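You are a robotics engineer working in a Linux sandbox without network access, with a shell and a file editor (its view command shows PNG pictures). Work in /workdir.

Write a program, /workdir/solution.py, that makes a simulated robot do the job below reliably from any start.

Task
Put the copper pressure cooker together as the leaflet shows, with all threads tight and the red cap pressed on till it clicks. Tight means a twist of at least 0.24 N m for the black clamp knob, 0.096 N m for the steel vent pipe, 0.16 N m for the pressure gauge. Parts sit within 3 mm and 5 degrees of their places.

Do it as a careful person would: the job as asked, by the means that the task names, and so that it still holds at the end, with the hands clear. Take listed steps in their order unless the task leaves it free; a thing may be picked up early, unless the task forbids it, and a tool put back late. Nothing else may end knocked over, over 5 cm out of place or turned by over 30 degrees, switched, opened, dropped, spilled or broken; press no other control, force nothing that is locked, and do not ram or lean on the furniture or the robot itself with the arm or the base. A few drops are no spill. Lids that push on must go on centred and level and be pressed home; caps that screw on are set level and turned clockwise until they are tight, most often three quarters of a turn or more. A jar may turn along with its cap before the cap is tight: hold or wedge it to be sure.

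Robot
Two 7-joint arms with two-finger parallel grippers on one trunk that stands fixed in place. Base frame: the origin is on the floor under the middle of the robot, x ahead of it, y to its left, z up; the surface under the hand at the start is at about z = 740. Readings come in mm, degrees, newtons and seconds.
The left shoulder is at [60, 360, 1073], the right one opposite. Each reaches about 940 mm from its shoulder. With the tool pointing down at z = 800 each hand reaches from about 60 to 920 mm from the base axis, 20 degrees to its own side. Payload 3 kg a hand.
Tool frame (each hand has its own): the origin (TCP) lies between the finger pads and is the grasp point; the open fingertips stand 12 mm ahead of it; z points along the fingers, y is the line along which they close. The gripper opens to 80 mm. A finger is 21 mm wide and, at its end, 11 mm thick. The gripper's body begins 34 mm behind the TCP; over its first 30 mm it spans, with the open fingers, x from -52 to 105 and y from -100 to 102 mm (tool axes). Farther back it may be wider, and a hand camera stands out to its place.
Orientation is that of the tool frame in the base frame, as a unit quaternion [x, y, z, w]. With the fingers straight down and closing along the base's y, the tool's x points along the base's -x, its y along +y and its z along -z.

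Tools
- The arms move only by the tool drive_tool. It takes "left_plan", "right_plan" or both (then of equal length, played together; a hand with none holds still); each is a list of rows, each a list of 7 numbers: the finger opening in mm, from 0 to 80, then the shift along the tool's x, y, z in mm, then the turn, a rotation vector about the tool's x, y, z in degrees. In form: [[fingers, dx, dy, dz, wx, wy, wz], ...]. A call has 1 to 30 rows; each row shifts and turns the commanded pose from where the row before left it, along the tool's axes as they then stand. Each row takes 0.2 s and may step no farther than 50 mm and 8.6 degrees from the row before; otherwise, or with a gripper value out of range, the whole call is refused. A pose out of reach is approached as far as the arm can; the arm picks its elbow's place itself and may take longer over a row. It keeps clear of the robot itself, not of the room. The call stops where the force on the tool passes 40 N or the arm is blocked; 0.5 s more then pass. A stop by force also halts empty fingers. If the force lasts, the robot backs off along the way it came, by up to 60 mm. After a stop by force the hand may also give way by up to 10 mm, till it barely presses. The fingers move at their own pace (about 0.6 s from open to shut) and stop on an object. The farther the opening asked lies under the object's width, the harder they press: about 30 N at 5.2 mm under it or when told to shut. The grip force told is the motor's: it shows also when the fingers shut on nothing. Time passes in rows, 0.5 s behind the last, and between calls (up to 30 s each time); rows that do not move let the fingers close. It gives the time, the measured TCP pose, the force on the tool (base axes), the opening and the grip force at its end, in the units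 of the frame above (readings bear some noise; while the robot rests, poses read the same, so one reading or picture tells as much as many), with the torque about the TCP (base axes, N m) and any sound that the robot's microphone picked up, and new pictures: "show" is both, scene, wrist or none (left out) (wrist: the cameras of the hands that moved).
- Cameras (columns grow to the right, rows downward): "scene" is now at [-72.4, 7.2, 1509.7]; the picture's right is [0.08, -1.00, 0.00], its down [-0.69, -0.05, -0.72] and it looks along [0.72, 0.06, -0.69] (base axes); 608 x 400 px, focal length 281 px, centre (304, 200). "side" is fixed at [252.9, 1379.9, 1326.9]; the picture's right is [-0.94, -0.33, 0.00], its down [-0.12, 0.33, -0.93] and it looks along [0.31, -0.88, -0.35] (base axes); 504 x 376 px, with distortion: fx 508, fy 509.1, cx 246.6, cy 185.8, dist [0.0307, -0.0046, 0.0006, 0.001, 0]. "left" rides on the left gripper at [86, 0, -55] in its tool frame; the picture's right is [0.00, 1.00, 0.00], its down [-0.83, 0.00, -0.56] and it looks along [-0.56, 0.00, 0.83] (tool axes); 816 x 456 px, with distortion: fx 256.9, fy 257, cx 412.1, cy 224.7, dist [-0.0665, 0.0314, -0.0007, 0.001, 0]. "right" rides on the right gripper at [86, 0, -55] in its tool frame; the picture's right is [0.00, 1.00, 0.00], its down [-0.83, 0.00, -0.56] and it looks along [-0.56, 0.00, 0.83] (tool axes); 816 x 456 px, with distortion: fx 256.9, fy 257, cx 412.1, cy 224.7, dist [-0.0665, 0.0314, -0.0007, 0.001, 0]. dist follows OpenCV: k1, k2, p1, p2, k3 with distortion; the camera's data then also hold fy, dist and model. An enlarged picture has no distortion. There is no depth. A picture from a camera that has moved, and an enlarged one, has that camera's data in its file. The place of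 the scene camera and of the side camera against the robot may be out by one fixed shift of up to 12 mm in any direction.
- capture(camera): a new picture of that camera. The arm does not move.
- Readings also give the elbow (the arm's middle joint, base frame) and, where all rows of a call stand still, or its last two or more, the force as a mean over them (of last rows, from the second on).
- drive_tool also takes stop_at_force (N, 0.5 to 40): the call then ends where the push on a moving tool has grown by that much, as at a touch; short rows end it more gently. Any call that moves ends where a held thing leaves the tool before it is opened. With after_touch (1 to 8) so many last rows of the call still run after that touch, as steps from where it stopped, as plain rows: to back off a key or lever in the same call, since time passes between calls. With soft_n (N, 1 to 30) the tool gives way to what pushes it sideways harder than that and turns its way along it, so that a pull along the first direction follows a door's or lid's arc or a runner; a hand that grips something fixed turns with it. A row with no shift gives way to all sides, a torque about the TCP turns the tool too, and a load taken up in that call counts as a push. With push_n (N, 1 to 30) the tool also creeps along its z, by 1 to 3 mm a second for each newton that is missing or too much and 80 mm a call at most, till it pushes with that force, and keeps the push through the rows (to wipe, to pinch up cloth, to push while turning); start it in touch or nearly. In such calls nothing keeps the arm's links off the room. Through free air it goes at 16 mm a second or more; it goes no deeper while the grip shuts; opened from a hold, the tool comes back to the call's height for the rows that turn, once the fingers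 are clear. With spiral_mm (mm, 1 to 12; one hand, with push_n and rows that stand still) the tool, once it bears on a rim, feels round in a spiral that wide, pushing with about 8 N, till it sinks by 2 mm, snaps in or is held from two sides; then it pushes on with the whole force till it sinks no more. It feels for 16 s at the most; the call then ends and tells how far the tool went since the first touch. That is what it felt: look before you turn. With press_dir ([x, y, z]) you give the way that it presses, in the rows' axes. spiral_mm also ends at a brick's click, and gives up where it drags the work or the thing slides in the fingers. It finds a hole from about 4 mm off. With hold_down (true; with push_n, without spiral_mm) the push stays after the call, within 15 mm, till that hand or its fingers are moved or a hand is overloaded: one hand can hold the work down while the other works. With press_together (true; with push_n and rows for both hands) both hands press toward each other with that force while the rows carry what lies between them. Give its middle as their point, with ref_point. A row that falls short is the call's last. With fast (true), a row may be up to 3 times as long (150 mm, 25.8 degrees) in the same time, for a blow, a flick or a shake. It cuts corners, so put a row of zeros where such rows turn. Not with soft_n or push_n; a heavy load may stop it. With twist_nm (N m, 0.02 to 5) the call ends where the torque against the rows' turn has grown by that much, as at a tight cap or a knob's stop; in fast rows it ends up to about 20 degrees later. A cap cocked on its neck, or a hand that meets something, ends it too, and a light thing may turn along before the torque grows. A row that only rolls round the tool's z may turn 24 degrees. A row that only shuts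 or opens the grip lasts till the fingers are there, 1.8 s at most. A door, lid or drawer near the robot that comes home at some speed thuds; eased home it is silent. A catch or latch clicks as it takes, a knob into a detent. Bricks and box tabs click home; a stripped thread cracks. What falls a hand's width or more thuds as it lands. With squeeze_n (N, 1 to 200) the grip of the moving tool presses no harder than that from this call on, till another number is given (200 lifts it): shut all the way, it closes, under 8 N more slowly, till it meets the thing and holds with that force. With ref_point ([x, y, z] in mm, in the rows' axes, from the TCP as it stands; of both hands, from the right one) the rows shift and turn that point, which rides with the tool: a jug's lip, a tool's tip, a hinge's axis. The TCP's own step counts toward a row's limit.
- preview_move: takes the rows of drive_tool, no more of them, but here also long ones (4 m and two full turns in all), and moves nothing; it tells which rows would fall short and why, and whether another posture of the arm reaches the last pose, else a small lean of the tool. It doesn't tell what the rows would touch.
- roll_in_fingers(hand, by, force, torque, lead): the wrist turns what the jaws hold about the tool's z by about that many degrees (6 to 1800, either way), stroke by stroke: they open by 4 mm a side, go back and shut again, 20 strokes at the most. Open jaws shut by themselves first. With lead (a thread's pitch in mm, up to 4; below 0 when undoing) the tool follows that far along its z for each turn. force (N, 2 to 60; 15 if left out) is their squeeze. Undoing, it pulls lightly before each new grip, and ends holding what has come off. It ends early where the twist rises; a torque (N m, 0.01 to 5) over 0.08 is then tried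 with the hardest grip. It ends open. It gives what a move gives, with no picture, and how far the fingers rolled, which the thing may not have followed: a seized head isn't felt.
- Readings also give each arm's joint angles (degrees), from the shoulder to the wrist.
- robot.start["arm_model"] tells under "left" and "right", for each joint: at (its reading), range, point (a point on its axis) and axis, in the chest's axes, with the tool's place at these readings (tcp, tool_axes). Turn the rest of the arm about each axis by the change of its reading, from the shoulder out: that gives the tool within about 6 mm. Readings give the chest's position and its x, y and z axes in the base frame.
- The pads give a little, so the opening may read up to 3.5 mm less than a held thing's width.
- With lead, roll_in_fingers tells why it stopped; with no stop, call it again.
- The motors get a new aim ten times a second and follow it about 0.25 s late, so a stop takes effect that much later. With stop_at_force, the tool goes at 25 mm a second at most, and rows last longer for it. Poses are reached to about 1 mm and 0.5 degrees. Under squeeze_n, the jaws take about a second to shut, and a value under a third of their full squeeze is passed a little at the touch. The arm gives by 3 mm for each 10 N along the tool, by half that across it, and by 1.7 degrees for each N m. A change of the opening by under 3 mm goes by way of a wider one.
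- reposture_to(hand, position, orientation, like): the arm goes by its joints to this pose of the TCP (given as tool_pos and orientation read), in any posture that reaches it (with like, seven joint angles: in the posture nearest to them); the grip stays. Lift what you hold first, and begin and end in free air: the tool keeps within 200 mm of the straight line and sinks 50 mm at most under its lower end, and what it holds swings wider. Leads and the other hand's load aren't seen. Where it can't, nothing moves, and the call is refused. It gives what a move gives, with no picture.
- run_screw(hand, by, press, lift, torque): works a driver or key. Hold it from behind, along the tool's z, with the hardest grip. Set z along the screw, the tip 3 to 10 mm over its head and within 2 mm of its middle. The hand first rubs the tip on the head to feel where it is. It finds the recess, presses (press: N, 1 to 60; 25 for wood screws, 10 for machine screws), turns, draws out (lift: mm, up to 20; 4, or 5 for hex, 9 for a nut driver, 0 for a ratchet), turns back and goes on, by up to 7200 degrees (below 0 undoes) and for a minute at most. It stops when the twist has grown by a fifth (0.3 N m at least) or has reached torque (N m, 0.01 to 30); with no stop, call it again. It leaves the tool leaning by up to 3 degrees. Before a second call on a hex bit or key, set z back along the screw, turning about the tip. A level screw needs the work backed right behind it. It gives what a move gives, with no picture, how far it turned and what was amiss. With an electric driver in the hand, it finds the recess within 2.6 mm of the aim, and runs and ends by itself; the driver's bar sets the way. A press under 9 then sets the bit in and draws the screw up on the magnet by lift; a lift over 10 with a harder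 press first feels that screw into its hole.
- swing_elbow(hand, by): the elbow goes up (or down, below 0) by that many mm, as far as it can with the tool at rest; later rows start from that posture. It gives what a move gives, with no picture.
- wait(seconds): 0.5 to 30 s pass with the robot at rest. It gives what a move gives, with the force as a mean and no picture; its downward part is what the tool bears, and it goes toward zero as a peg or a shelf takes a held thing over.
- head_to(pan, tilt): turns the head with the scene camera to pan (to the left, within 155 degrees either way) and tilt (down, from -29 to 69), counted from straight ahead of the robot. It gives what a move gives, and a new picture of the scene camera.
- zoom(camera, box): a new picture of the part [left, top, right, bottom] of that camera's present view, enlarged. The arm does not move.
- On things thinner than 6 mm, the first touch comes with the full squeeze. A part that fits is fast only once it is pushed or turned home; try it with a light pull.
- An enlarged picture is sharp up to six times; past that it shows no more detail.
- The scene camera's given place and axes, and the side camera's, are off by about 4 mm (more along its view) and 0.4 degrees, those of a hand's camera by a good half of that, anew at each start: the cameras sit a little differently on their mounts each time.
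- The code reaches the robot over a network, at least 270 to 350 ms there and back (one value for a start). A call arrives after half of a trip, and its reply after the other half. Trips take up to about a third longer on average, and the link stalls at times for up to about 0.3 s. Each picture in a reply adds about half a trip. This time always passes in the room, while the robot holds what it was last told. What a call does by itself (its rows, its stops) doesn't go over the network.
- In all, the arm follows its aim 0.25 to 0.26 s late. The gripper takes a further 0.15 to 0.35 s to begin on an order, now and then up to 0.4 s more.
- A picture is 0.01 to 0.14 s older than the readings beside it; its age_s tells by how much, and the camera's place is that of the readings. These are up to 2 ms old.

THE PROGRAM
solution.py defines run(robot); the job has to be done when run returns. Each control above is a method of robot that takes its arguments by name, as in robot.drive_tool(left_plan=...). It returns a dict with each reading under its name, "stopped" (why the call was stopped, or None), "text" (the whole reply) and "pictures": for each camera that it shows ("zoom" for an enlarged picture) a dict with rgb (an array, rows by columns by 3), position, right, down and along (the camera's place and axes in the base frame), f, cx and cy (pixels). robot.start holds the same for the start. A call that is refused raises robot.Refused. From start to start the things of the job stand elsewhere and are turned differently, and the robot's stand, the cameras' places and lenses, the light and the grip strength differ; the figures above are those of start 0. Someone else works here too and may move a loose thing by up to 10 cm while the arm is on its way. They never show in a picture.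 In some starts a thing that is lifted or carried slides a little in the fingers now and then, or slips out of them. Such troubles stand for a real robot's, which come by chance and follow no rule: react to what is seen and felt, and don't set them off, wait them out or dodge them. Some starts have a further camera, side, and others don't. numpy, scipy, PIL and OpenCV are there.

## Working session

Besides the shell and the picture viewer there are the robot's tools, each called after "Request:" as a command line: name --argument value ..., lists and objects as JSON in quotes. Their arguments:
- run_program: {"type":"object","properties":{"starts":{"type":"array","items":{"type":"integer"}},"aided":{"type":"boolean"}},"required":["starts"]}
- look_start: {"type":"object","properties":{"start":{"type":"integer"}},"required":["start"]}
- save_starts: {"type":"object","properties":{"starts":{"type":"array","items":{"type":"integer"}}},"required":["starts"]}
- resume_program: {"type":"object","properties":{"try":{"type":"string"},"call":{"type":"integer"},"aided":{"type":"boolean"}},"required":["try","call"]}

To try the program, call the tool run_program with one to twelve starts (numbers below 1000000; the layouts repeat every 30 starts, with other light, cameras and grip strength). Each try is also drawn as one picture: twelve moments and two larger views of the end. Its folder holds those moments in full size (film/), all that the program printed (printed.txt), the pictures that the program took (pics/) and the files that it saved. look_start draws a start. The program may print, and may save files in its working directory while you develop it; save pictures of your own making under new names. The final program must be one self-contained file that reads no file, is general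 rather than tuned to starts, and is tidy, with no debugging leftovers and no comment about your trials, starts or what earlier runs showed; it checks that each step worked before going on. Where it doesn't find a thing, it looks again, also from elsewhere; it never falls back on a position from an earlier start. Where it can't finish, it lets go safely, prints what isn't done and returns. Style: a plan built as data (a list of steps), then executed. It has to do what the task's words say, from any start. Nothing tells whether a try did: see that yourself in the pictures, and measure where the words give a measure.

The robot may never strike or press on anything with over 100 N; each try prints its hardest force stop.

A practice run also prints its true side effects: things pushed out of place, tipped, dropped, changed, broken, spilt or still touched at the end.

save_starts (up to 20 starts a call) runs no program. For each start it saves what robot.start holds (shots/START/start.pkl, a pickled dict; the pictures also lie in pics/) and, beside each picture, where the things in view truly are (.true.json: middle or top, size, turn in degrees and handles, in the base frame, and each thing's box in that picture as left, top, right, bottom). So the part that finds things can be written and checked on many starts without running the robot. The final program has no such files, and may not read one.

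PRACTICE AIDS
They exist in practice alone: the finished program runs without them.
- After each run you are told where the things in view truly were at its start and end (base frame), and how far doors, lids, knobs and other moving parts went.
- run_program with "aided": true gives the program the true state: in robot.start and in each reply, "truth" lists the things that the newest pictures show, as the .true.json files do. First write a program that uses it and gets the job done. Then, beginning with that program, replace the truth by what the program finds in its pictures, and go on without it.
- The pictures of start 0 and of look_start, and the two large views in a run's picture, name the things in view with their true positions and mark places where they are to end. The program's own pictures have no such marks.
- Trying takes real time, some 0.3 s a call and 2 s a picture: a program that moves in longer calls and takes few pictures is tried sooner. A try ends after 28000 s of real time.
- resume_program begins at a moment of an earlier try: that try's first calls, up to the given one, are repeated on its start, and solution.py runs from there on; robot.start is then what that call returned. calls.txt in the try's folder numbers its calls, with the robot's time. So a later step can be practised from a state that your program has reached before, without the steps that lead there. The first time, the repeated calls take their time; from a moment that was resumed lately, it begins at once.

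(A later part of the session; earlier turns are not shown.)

```bash
cd /workdir; ls; ls src dev runs | head -100; wc -l src/*.py
```

```text
__pycache__
dev
pics
runs
shots
solution.py
src
start0
v
dev:
big6.pkl
build.sh
cal0.py
cal1.py
cal2.py
cal3.py
data.py
e1.py
e10.py
e11.py
e12.py
e13.py
e14.py
e2.py
e3.py
e4.py
e5.py
e6.py
e7.py
e8.py
e9.py
ed.py
fing.py
fing2.py
flines.pkl
fpts.pkl
lib0.py
lm.py
m1.py
m2.py
m3.py
meas.py
mock.py
mont.py
mounts.pkl
off.py
p1.py
p2.py
p3.py
p4.py
p5.py
p6.py
pr.sh
r1.py
sol.py
spy.py
t1.py
tune.py
util.py
x.py

runs:
002_start0
003_start0
004_start0
005_start0
006_start0
006_start1
006_start17
006_start2
006_start3
006_start4
007_start0
008_start0
009_start0
010_start0
011_start0
012_start0
013_start0
014_start0
015_start0
016_start0
017_start0
018_start0
019_start0
020_start0
021_start0
022_start0
023_start1
023_start15
023_start17
023_start18
023_start2
023_start4
024_start4
025_start0

src:
a_geometry.py
b_solids.py
c_vision.py
d_arm.py
e_camera.py
f_parts.py
g_cell.py
h_plan_view.py
i_scout.py
j_planner.py
k_fitter.py
  137 src/a_geometry.py
  197 src/b_solids.py
  184 src/c_vision.py
  219 src/d_arm.py
   94 src/e_camera.py
  183 src/f_parts.py
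  140 src/g_cell.py
   89 src/h_plan_view.py
  188 src/i_scout.py
  124 src/j_planner.py
  252 src/k_fitter.py
   56 src/l_plan.py
 1863 total
```

```bash
cd /workdir; cat src/a_geometry.py src/b_solids.py src/c_vision.py
```

```text
"""Assembles the pressure cooker as its leaflet shows.

Every part has a small solid model that is fitted to the edges in the hand cameras' pictures, on the
table, in the fingers and at its place. Grasps are searched for reach and clearance. The job is the
list PLAN at the end of the file; each step is checked before the next one begins.

Units are mm, degrees, N and N m. A pose is a 4 x 4 matrix, in the base frame unless named otherwise.
"""
import contextlib
import functools
import itertools
import re
from dataclasses import dataclass

import cv2
import numpy as np
from scipy import ndimage
from scipy.spatial import cKDTree
from scipy.spatial.transform import Rotation


class Trouble(Exception):
    """Something did not go as planned."""


class Misplaced(Trouble):
    """A part is seen near its seat, but not on it."""


# ---------------------------------------------------------------------------------------------
# Poses
# ---------------------------------------------------------------------------------------------

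X, Y, Z = np.eye(3)


def unit(v):
    v = np.asarray(v, float)
    return v / np.maximum(np.linalg.norm(v, axis=-1, keepdims=True), 1e-9)


def frame(rotation=np.eye(3), position=(0, 0, 0)):
    pose = np.eye(4)
    pose[:3, :3], pose[:3, 3] = rotation, position
    return pose


def shift(*offset):
    return frame(position=np.ravel(offset))


def turn(vector, about=(0, 0, 0)):
    """The turn by a rotation vector about a point."""
    rotation = Rotation.from_rotvec(np.asarray(vector, float), degrees=True).as_matrix()
    return frame(rotation, about - rotation @ np.asarray(about, float))


def turn_of(pose):
    return Rotation.from_matrix(pose[..., :3, :3]).as_rotvec(degrees=True)


def inverse(pose):
    return np.linalg.inv(pose)


def place_of(pose):
    return pose[..., :3, 3].copy()


def axis_of(pose):
    return pose[..., :3, 2].copy()


def carry(pose, points):
    """Points moved by a pose, or by each of a stack of poses."""
    points = np.asarray(points, float)
    moved = points.reshape(-1, 3) @ np.swapaxes(pose[..., :3, :3], -1, -2) + pose[..., None, :3, 3]
    return moved.reshape(pose.shape[:-2] + points.shape)


def angle_between(a, b):
    return np.degrees(np.arccos(np.clip(np.sum(unit(a) * unit(b), axis=-1), -1, 1)))


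def swing(a, b, about=(0, 0, 0)):
    """The least turn that takes direction a to direction b."""
    normal = np.cross(a, b)
    if np.linalg.norm(normal) < 1e-6:
        normal = np.cross(a, X if abs(unit(a)[0]) < 0.9 else Y)
    return turn(unit(normal) * angle_between(a, b), about)


def wrap(angle, period=360.0):
    return (angle + period / 2) % period - period / 2


def heading(v):
    return np.degrees(np.arctan2(v[..., 1], v[..., 0]))


def toward(angle):
    angle = np.radians(angle)
    return np.stack([np.cos(angle), np.sin(angle), np.zeros_like(angle)], axis=-1)


def flat_distance(a, b):
    return np.linalg.norm((np.asarray(a) - b)[..., :2], axis=-1)


def steps_up_to(end, count):
    """At least so many even steps from zero to the end, zero left out."""
    count = max(int(np.ceil(count - 1e-6)), 1)
    return end * np.arange(1, count + 1) / count


def standing(position, yaw=0.0):
    return shift(position) @ turn(Z * yaw)


def raised(pose, height):
    return shift(0, 0, height) @ pose


def tilt_of(pose):
    return angle_between(axis_of(pose), Z)


def levelled(pose):
    return swing(axis_of(pose), Z, place_of(pose)) @ pose


FINGERS_DOWN = turn(Y * 180)


def hand_pose(position, yaw=0.0, lean=0.0):
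    """Fingers down, the camera behind them as seen along yaw; lean tips the fingers away from it."""
    return standing(position, yaw) @ turn(-Y * lean) @ FINGERS_DOWN


# ---------------------------------------------------------------------------------------------
# Solids: their outlines as a camera sees them, what they hide, and how far points are from them
# ---------------------------------------------------------------------------------------------

def polygon_distance(corners, points):
    """Distance of plane points from a closed polygon, negative inside."""
    start = corners[:, None]
    side = np.roll(corners, -1, axis=0)[:, None] - start
    offset = points[None] - start
    along = np.clip((offset * side).sum(-1) / (side * side).sum(-1), 0, 1)
    distance = np.linalg.norm(offset - along[..., None] * side, axis=-1).min(axis=0)
    straddles = (offset[..., 1] >= 0) != (offset[..., 1] >= side[..., 1])
    left = (side[..., 0] * offset[..., 1] - side[..., 1] * offset[..., 0]) * side[..., 1] > 0
    return np.where((straddles & left).sum(axis=0) % 2, -distance, distance)


class Lathe:
    """A turned solid. The profile of (radius, height) runs anticlockwise; creases are its sharp corners."""

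    def __init__(self, profile, creases=(), at=(0, 0)):
        self.profile, self.creases = np.array(profile, float), set(creases)
        self.centre = np.array([*at, 0.0])
        self.sides = np.roll(self.profile, -1, axis=0) - self.profile
        self.normals = unit(self.sides[:, ::-1] * [1, -1])
        radius = self.profile[:, 0].max()
        self.box = self.centre + [[-radius, -radius, self.profile[:, 1].min()], [radius, radius, self.profile[:, 1].max()]]

    def outline(self, eye, spacing):
        """Points of the edges that face the eye, with their directions and outward normals."""
        eye = eye - self.centre
        found = []
        for i, (radius, height) in enumerate(self.profile):
            before, after = self.normals[i - 1], self.normals[i]
            if radius > 0:
                out = toward(np.linspace(0, 360, int(np.clip(6.3 * radius / spacing, 14, 240)), endpoint=False))
                seen = [n[0] * (out @ eye - radius) + n[1] * (eye[2] - height) > 0 for n in (before, after)]
                convex = before[0] * after[1] - before[1] * after[0] > 0
                out = out[(seen[0] != seen[1]) & convex | seen[0] & seen[1] & (i in self.creases)]
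                normal = unit(before + after)
                found.append((out * radius + Z * height, np.cross(Z, out), out * normal[0] + Z * normal[1]))
            length = np.linalg.norm(self.sides[i])
            if after[0] > 0.2 and length > 1.5:
                cosine = (radius - after[1] * (eye[2] - height) / after[0]) / max(np.hypot(*eye[:2]), 1e-6)
                if abs(cosine) < 1:
                    count = int(np.ceil(length / spacing))
                    r, z = (self.profile[i] + np.outer((np.arange(count) + 0.5) / count, self.sides[i])).T
                    for out in toward(heading(eye) + np.degrees(np.arccos(cosine)) * np.array([1, -1])):
                        found.append((np.outer(r, out) + np.outer(z, Z),
                                      np.tile(unit(out * self.sides[i, 0] + Z * self.sides[i, 1]), (count, 1)),
                                      np.tile(out * after[0] + Z * after[1], (count, 1))))
        points, directions, normals = map(np.concatenate, zip(*found))
        return points + self.centre, directions, normals

    def hides(self, points, eye):
        start, ray = (points - self.centre)[None], (eye - points)[None]
        (r, z), (dr, dz) = self.profile.T[..., None], self.sides.T[..., None]
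        dz = np.where(np.abs(dz) < 0.01, 0.01, dz)
        r_start, r_ray = r + dr / dz * (start[..., 2] - z), dr / dz * ray[..., 2]
        a = (ray[..., :2] ** 2).sum(-1) - r_ray ** 2
        b = (start[..., :2] * ray[..., :2]).sum(-1) - r_start * r_ray
        c = (start[..., :2] ** 2).sum(-1) - r_start ** 2
        square = b * b - a * c
        hidden = np.zeros(len(points), bool)
        for sign in (1, -1):
            t = (-b + sign * np.sqrt(square.clip(0))) / np.where(np.abs(a) < 1e-9, 1e-9, a)
            along = (start[..., 2] + t * ray[..., 2] - z) / dz
            hidden |= ((square > 0) & (t > 0) & (t < 1) & (along >= 0) & (along <= 1)).any(axis=0)
        return hidden

    def distance(self, points):
        points = points - self.centre
        return polygon_distance(self.profile, np.c_[np.hypot(points[:, 0], points[:, 1]) + 1e-6, points[:, 2]])

    def surface(self, spacing):
        rings = []
        for corner, side in zip(self.profile, self.sides):
            count = int(np.ceil(np.linalg.norm(side) / spacing))
            for r, z in corner + np.outer(np.arange(count) / count, side):
                if r > 0:
                    rings.append(toward(np.linspace(0, 360, max(8, int(6.3 * r / spacing)), endpoint=False)) * r + Z * z)
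        return np.concatenate(rings) + self.centre


class Prism:
    """A plane polygon, anticlockwise, drawn out from one height to another."""

    def __init__(self, corners, bottom, top, creases=True):
        self.corners, self.levels, self.creases = np.array(corners, float), (bottom, top), creases
        self.sides = np.roll(self.corners, -1, axis=0) - self.corners
        self.normals = np.c_[unit(self.sides[:, ::-1] * [1, -1]), np.zeros(len(self.sides))]
        self.box = np.array([[*self.corners.min(axis=0), bottom], [*self.corners.max(axis=0), top]])

    def rim(self, spacing):
        """Points round the polygon, with the number of the side that each lies on."""
        counts = np.ceil(np.linalg.norm(self.sides, axis=1) / spacing).astype(int)
        side = np.repeat(np.arange(len(counts)), counts)
        along = np.concatenate([(np.arange(count) + 0.5) / count for count in counts])
        return np.c_[self.corners[side] + self.sides[side] * along[:, None], np.zeros(len(side))], side

    def outline(self, eye, spacing):
        rim, side = self.rim(spacing)
        wall_seen = ((eye[:2] - self.corners) * self.normals[:, :2]).sum(-1) > 0
        found = []
        for level, up in zip(self.levels, (-1, 1)):
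            end_seen = up * (eye[2] - level) > 0
            keep = (wall_seen[side] != end_seen) | wall_seen[side] & end_seen & self.creases
            normals = self.normals[side[keep]]
            found.append((rim[keep] + Z * level, np.cross(Z, normals), unit(normals + up * Z)))
        count = int(np.ceil(np.ptp(self.levels) / spacing))
        heights = self.levels[0] + np.ptp(self.levels) * (np.arange(count) + 0.5) / count
        for i in np.flatnonzero(wall_seen != np.roll(wall_seen, 1)):
            if np.cross(self.normals[i - 1], self.normals[i])[2] > 0:
                found.append((np.c_[np.tile(self.corners[i], (count, 1)), heights], np.tile(Z, (count, 1)),
                              np.tile(unit(self.normals[i - 1] + self.normals[i]), (count, 1))))
        return tuple(map(np.concatenate, zip(*found)))

    def hides(self, points, eye):
        ray = eye - points
        offset, side = self.corners[:, None] - points[None, :, :2], self.sides[:, None]
        cross = ray[:, 0] * side[..., 1] - ray[:, 1] * side[..., 0]
        cross = np.where(np.abs(cross) < 1e-9, 1e-9, cross)
        t = (offset[..., 0] * side[..., 1] - offset[..., 1] * side[..., 0]) / cross
        along = (offset[..., 0] * ray[:, 1] - offset[..., 1] * ray[:, 0]) / cross
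        height = points[:, 2] + t * ray[:, 2]
        hidden = ((t > 0) & (t < 1) & (along >= 0) & (along <= 1)
                  & (height > self.levels[0]) & (height < self.levels[1])).any(axis=0)
        for level in self.levels:
            t = (level - points[:, 2]) / np.where(np.abs(ray[:, 2]) < 1e-9, 1e-9, ray[:, 2])
            hidden |= (t > 0) & (t < 1) & (polygon_distance(self.corners, (points + t[:, None] * ray)[:, :2]) < 0)
        return hidden

    def distance(self, points):
        beside = polygon_distance(self.corners, points[:, :2])
        beyond = np.maximum(self.levels[0] - points[:, 2], points[:, 2] - self.levels[1])
        return np.hypot(beside.clip(0), beyond.clip(0)) + np.maximum(beside, beyond).clip(None, 0)

    def surface(self, spacing):
        rim, _ = self.rim(spacing)
        rim = np.r_[rim, np.c_[self.corners, np.zeros(len(self.corners))]]
        walls = [rim + Z * z for z in np.linspace(*self.levels, int(np.ceil(np.ptp(self.levels) / spacing)) + 1)]
        grid = np.stack(np.meshgrid(*[np.arange(lo + spacing / 2, hi, spacing) for lo, hi in self.box.T[:2]]), -1).reshape(-1, 2)
        grid = grid[polygon_distance(self.corners, grid) < 0]
        return np.concatenate(walls + [np.c_[grid, np.full(len(grid), z)] for z in self.levels])


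def block(xs, ys, zs, creases=True):
    (x0, x1), (y0, y1) = sorted(xs), sorted(ys)
    return Prism([(x0, y0), (x1, y0), (x1, y1), (x0, y1)], *zs, creases)


def cylinder(radius, bottom, top, at=(0, 0), creases=()):
    return Lathe([(0, bottom), (radius, bottom), (radius, top), (0, top)], creases, at)


class Shape:
    """A rigid set of solids. Unseen ones take up room but have no edges to go by."""

    def __init__(self, *solids, unseen=()):
        self.seen, self.solids = solids, (*solids, *unseen)
        corners = np.concatenate([solid.box for solid in self.solids])
        self.box = np.array([corners.min(axis=0), corners.max(axis=0)])
        self.middle, self.size = self.box.mean(axis=0), np.linalg.norm(np.ptp(self.box, axis=0))

    def outline(self, eye, spacing, framed):
        """The visible edge points with their directions and normals, all in the shape's own frame."""
        edges = [np.concatenate(kind) for kind in zip(*(solid.outline(eye, spacing) for solid in self.seen))]
        points, directions, normals = np.array(edges)[:, framed(edges[0])]
        outside = points + 0.25 * normals
        visible = ~self.hides(outside, eye)
        if len(self.solids) > 1:
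            visible &= self.distance(outside, within=1) > 0
        return points[visible], directions[visible], normals[visible]

    def hides(self, points, eye):
        hidden = np.zeros(len(points), bool)
        ray = eye - points
        ray = np.where(np.abs(ray) < 1e-9, 1e-9, ray)
        for solid in self.solids:
            ends = (solid.box[:, None] - points) / ray
            near = ~hidden & (ends.min(axis=0).max(axis=1).clip(0) <= ends.max(axis=0).min(axis=1).clip(None, 1))
            if near.any():
                hidden[near] = solid.hides(points[near], eye)
        return hidden

    def distance(self, points, within):
        """Signed distances of points from the shape, cut off at within."""
        distance = np.full(len(points), float(within))
        for solid in self.solids:
            near = ((points > solid.box[0] - within) & (points < solid.box[1] + within)).all(axis=1)
            if near.any():
                distance[near] = np.minimum(distance[near], solid.distance(points[near]))
        return distance

    def surface(self, spacing):
        return np.concatenate([solid.surface(spacing) for solid in self.solids])


# ---------------------------------------------------------------------------------------------
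# Pictures, and fitting shapes to their edges
# ---------------------------------------------------------------------------------------------

LOGARITHMS = np.log(np.arange(256, dtype=np.float32) + 20)
TONES_OF_COLOURS = np.array([[1 / 3, 1 / 3, 1 / 3], [2, -2, 0], [0, 2, -2]], np.float32)


def grain_of(tones, blur):
    """Per pixel, how clearly an edge runs there and in which way, as a vector of twice its angle."""
    across, down = (cv2.Sobel(tones, cv2.CV_32F, *order) * (blur / 8) for order in ((1, 0), (0, 1)))
    xx, yy, xy = (np.einsum("ijk,ijk->ij", a, b) for a, b in ((across, across), (down, down), (across, down)))
    grain = np.stack([xx - yy, 2 * xy], axis=-1) / (xx + yy + 0.03 ** 2)[..., None]
    return cv2.GaussianBlur(grain, (0, 0), 0.6 * blur)


def half_octave(blur):
    return 2 ** (round(2 * np.log2(blur)) / 2)


class View:
    """A picture with the poses of its camera and hand, and the things that stood before the lens."""

    def __init__(self, picture, camera, tool=None, blinds=()):
        self.picture, self.camera, self.tool, self.blinds = picture, camera, tool, list(blinds)
        self.rgb, self.eye = picture["rgb"], place_of(camera)
        self.focal = np.array([picture["f"], picture.get("fy", picture["f"])])
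        self.centre = np.array([picture["cx"], picture["cy"]]) - 0.5
        self.distortion = picture.get("dist", np.zeros(5))

    def seen_from_tool(self):
        """The same view with all its poses in the frame of the tool."""
        back = inverse(self.tool)
        return View(self.picture, back @ self.camera, np.eye(4), [(shape, back @ pose) for shape, pose in self.blinds])

    def project(self, points):
        local = self.camera[:3, :3].T @ (points - self.eye).reshape(-1, 3).T
        x, y = (local[:2] / local[2].clip(1e-3)).clip(-3, 3)
        if np.any(self.distortion):
            k1, k2, p1, p2, k3 = self.distortion
            square = x * x + y * y
            gain = 1 + square * (k1 + square * (k2 + square * k3))
            x, y = x * gain + 2 * p1 * x * y + p2 * (square + 2 * x * x), y * gain + 2 * p2 * x * y + p1 * (square + 2 * y * y)
        return np.stack([x * self.focal[0] + self.centre[0], y * self.focal[1] + self.centre[1]], -1).reshape(*points.shape[:-1], 2)

    def pixel_size(self, points):
        return ((points - self.eye) @ axis_of(self.camera)).clip(1e-3) / self.focal[0]

    def frames(self, points, margin=3):
        pixels = self.project(points)
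        return ((pixels > margin) & (pixels < np.array(self.rgb.shape[1::-1]) - 1 - margin)).all(axis=-1)

    def sees(self, points, others=()):
        seen = self.frames(points)
        for shape, pose in (*self.blinds, *others):
            if seen.any():
                back = inverse(pose)
                seen[seen] = ~shape.hides(carry(back, points[seen]), carry(back, self.eye))
        return seen

    @functools.lru_cache(12)
    def tones(self, blur):
        """The picture as log brightness and two log colour ratios, which shade changes little."""
        return cv2.GaussianBlur(cv2.transform(LOGARITHMS[self.rgb], TONES_OF_COLOURS), (0, 0), blur)

    @functools.lru_cache(4)
    def grain(self, blur):
        return np.pad(grain_of(self.tones(0.6 * blur), blur)[3:-3, 3:-3], ((3, 3), (3, 3), (0, 0)))

    def sample(self, image, points):
        pixels = self.project(points).astype(np.float32)
        flat = pixels.reshape(-1, 2)
        flat = np.resize(flat, (-(-len(flat) // 1024), 1024, 2))
        values = cv2.remap(image, flat, None, cv2.INTER_LINEAR, borderMode=cv2.BORDER_REPLICATE)
        return values.reshape(-1, *image.shape[2:])[:pixels.size // 2].reshape(*pixels.shape[:-1], *image.shape[2:])

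    def edges_near(self, points, directions, reach):
        """For each point of an outline: the way across it, how far along that an edge lies, and its weight."""
        across = unit(np.cross(points - self.eye, directions))
        pixel = self.pixel_size(points)
        step = np.maximum(reach / 8, 0.45 * pixel)
        steps = np.arange(-9, 10)
        probes = (points[:, None, None] + (step[:, None] * steps)[..., None, None] * across[:, None, None]
                  + (step[:, None] * [-2, 0, 2])[:, None, :, None] * directions[:, None, None])
        profile = self.sample(self.tones(half_octave(max(0.8 * np.median(step / pixel), 0.7))), probes).mean(axis=2)
        slope = np.linalg.norm(profile[:, 2:] - profile[:, :-2], axis=-1)
        before, peak, after = slope[:, :-2], slope[:, 1:-1], slope[:, 2:]
        weight = peak ** 2 / (peak ** 2 + 0.06 ** 2)
        merit = ((peak > before) & (peak >= after)) * np.sqrt(peak) * weight * np.exp(-(steps[2:-2] / 7.0) ** 2)
        best = (np.arange(len(points)), merit.argmax(axis=1))
        fraction = 0.5 * (after - before)[best] / np.maximum((2 * peak - before - after)[best], 1e-6)
        return across, (steps[2:-2][best[1]] + fraction.clip(-0.5, 0.5)) * step, weight[best] * (merit[best] > 0)

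    def match(self, points, directions, offsets, blur):
        """How well an outline lies on edges after each of these shifts; blur is in mm."""
        run = unit(self.project(points + 0.1 * directions) - self.project(points))
        wanted = np.c_[run[:, 1] ** 2 - run[:, 0] ** 2, -2 * run[:, 0] * run[:, 1]]
        grain = self.grain(half_octave(max(blur / np.median(self.pixel_size(points)), 1)))
        return self.sample(grain, points + offsets[:, None]).reshape(len(offsets), -1) @ wanted.ravel() / len(points)

    def outline(self, shape, pose, others=(), spacing=None):
        """The points of a shape's edges that this picture shows, with their directions."""
        pixel = np.linalg.norm(carry(pose, shape.middle) - self.eye) / self.focal[0]
        spacing = spacing or np.clip(shape.size / 45, 2 * pixel, 12 * pixel)
        points, directions, normals = shape.outline(carry(inverse(pose), self.eye), spacing,
                                                    lambda edge: self.frames(carry(pose, edge)))
        seen = self.sees(carry(pose, points + 0.3 * normals), others)
        return carry(pose, points[seen]), directions[seen] @ pose[:3, :3].T


def align(outline, views, pose, centre, leeway, reaches):
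    """Moves a pose till its outline lies on the views' edges.

    The leeway tells by how much the first guess may be off, along and about the base axes; each reach
    is one round that looks so far for edges. Gives the pose and the share of the outline that has an edge.
    """
    stiffness = 1 / np.array(leeway, float) ** 2
    total, support = np.zeros(6), 0.0
    for reach in reaches:
        rows, offsets, weights, blurs = [], [], [], []
        for view in views:
            points, directions = outline(view, pose)
            if len(points) > 5:
                across, offset, weight = view.edges_near(points, directions, reach)
                rows.append(np.c_[across, np.radians(np.cross(points - centre, across))])
                offsets.append(offset)
                weights.append(weight)
                blurs.append(np.hypot(0.12, 0.5 * view.pixel_size(points)))
        if not rows:
            return pose, 0.0
        rows, offsets, weights, blurs = map(np.concatenate, (rows, offsets, weights, blurs))
        change = np.zeros(6)
        for width in (0.7, 0.5, 0.35, 0.25, 0.25):
            scale = np.maximum(blurs, width * reach)
            trust = weights / (1 + ((offsets - rows @ change) / scale) ** 2) ** 2 / (4 * scale ** 2)
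            change = np.linalg.solve(rows.T @ (trust[:, None] * rows) + np.diag(stiffness),
                                     rows.T @ (trust * offsets) - stiffness * total)
        support = float(np.mean(weights * (np.abs(offsets - rows @ change) < 2.2 * blurs)))
        pose = shift(change[:3]) @ turn(change[3:], centre) @ pose
        centre, total = centre + change[:3], total + change
    return pose, support


def reaches_from(first):
    return [*np.geomspace(first, 0.6, int(np.ceil(np.log(max(first, 0.7) / 0.6) / np.log(1.45))) + 1), 0.6]


def fit(shape, pose, views, leeway, reach=3.0, others=()):
    """The pose of a shape that suits the views best, and the share of its outline that they confirm."""
    return align(lambda view, now: view.outline(shape, now, others), views, pose,
                 carry(pose, shape.middle), leeway, reaches_from(reach))


def best_matches(shape, guesses, views, offsets, others=()):
    """The guessed poses, each after the shift that suits the views best, the best of them first."""
    rated = []
    for pose in guesses:
        scores = np.zeros(len(offsets))
        for view in views:
            points, directions = view.outline(shape, pose, others, spacing=shape.size / 30)
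            if len(points) > 5:
                scores += view.match(points, directions, offsets, 1.4)
        rated.append((scores.max(), shift(offsets[scores.argmax()]) @ pose))
    return [pose for _, pose in sorted(rated, key=lambda item: -item[0])]


def locate(shape, guesses, views, offsets, leeway, others=()):
    """Fits a shape that is probably at the first of the guesses, but may be off by one of the offsets."""
    near = fit(shape, guesses[0], views, leeway, 2.5, others)
    match = best_matches(shape, guesses, views, offsets, others)[0]
    if np.abs(carry(match, shape.box) - carry(near[0], shape.box)).max() < 2 and near[1] > 0.5:
        return near
    far = fit(shape, match, views, leeway, 2.5, others)
    return far if far[1] > near[1] + 0.04 else near


def lattice(*steps):
    return np.stack(np.meshgrid(*steps, indexing="ij"), axis=-1).reshape(-1, len(steps)).astype(float)


def spread(half, step):
    return np.arange(-round(half / step), round(half / step) + 1) * step
```

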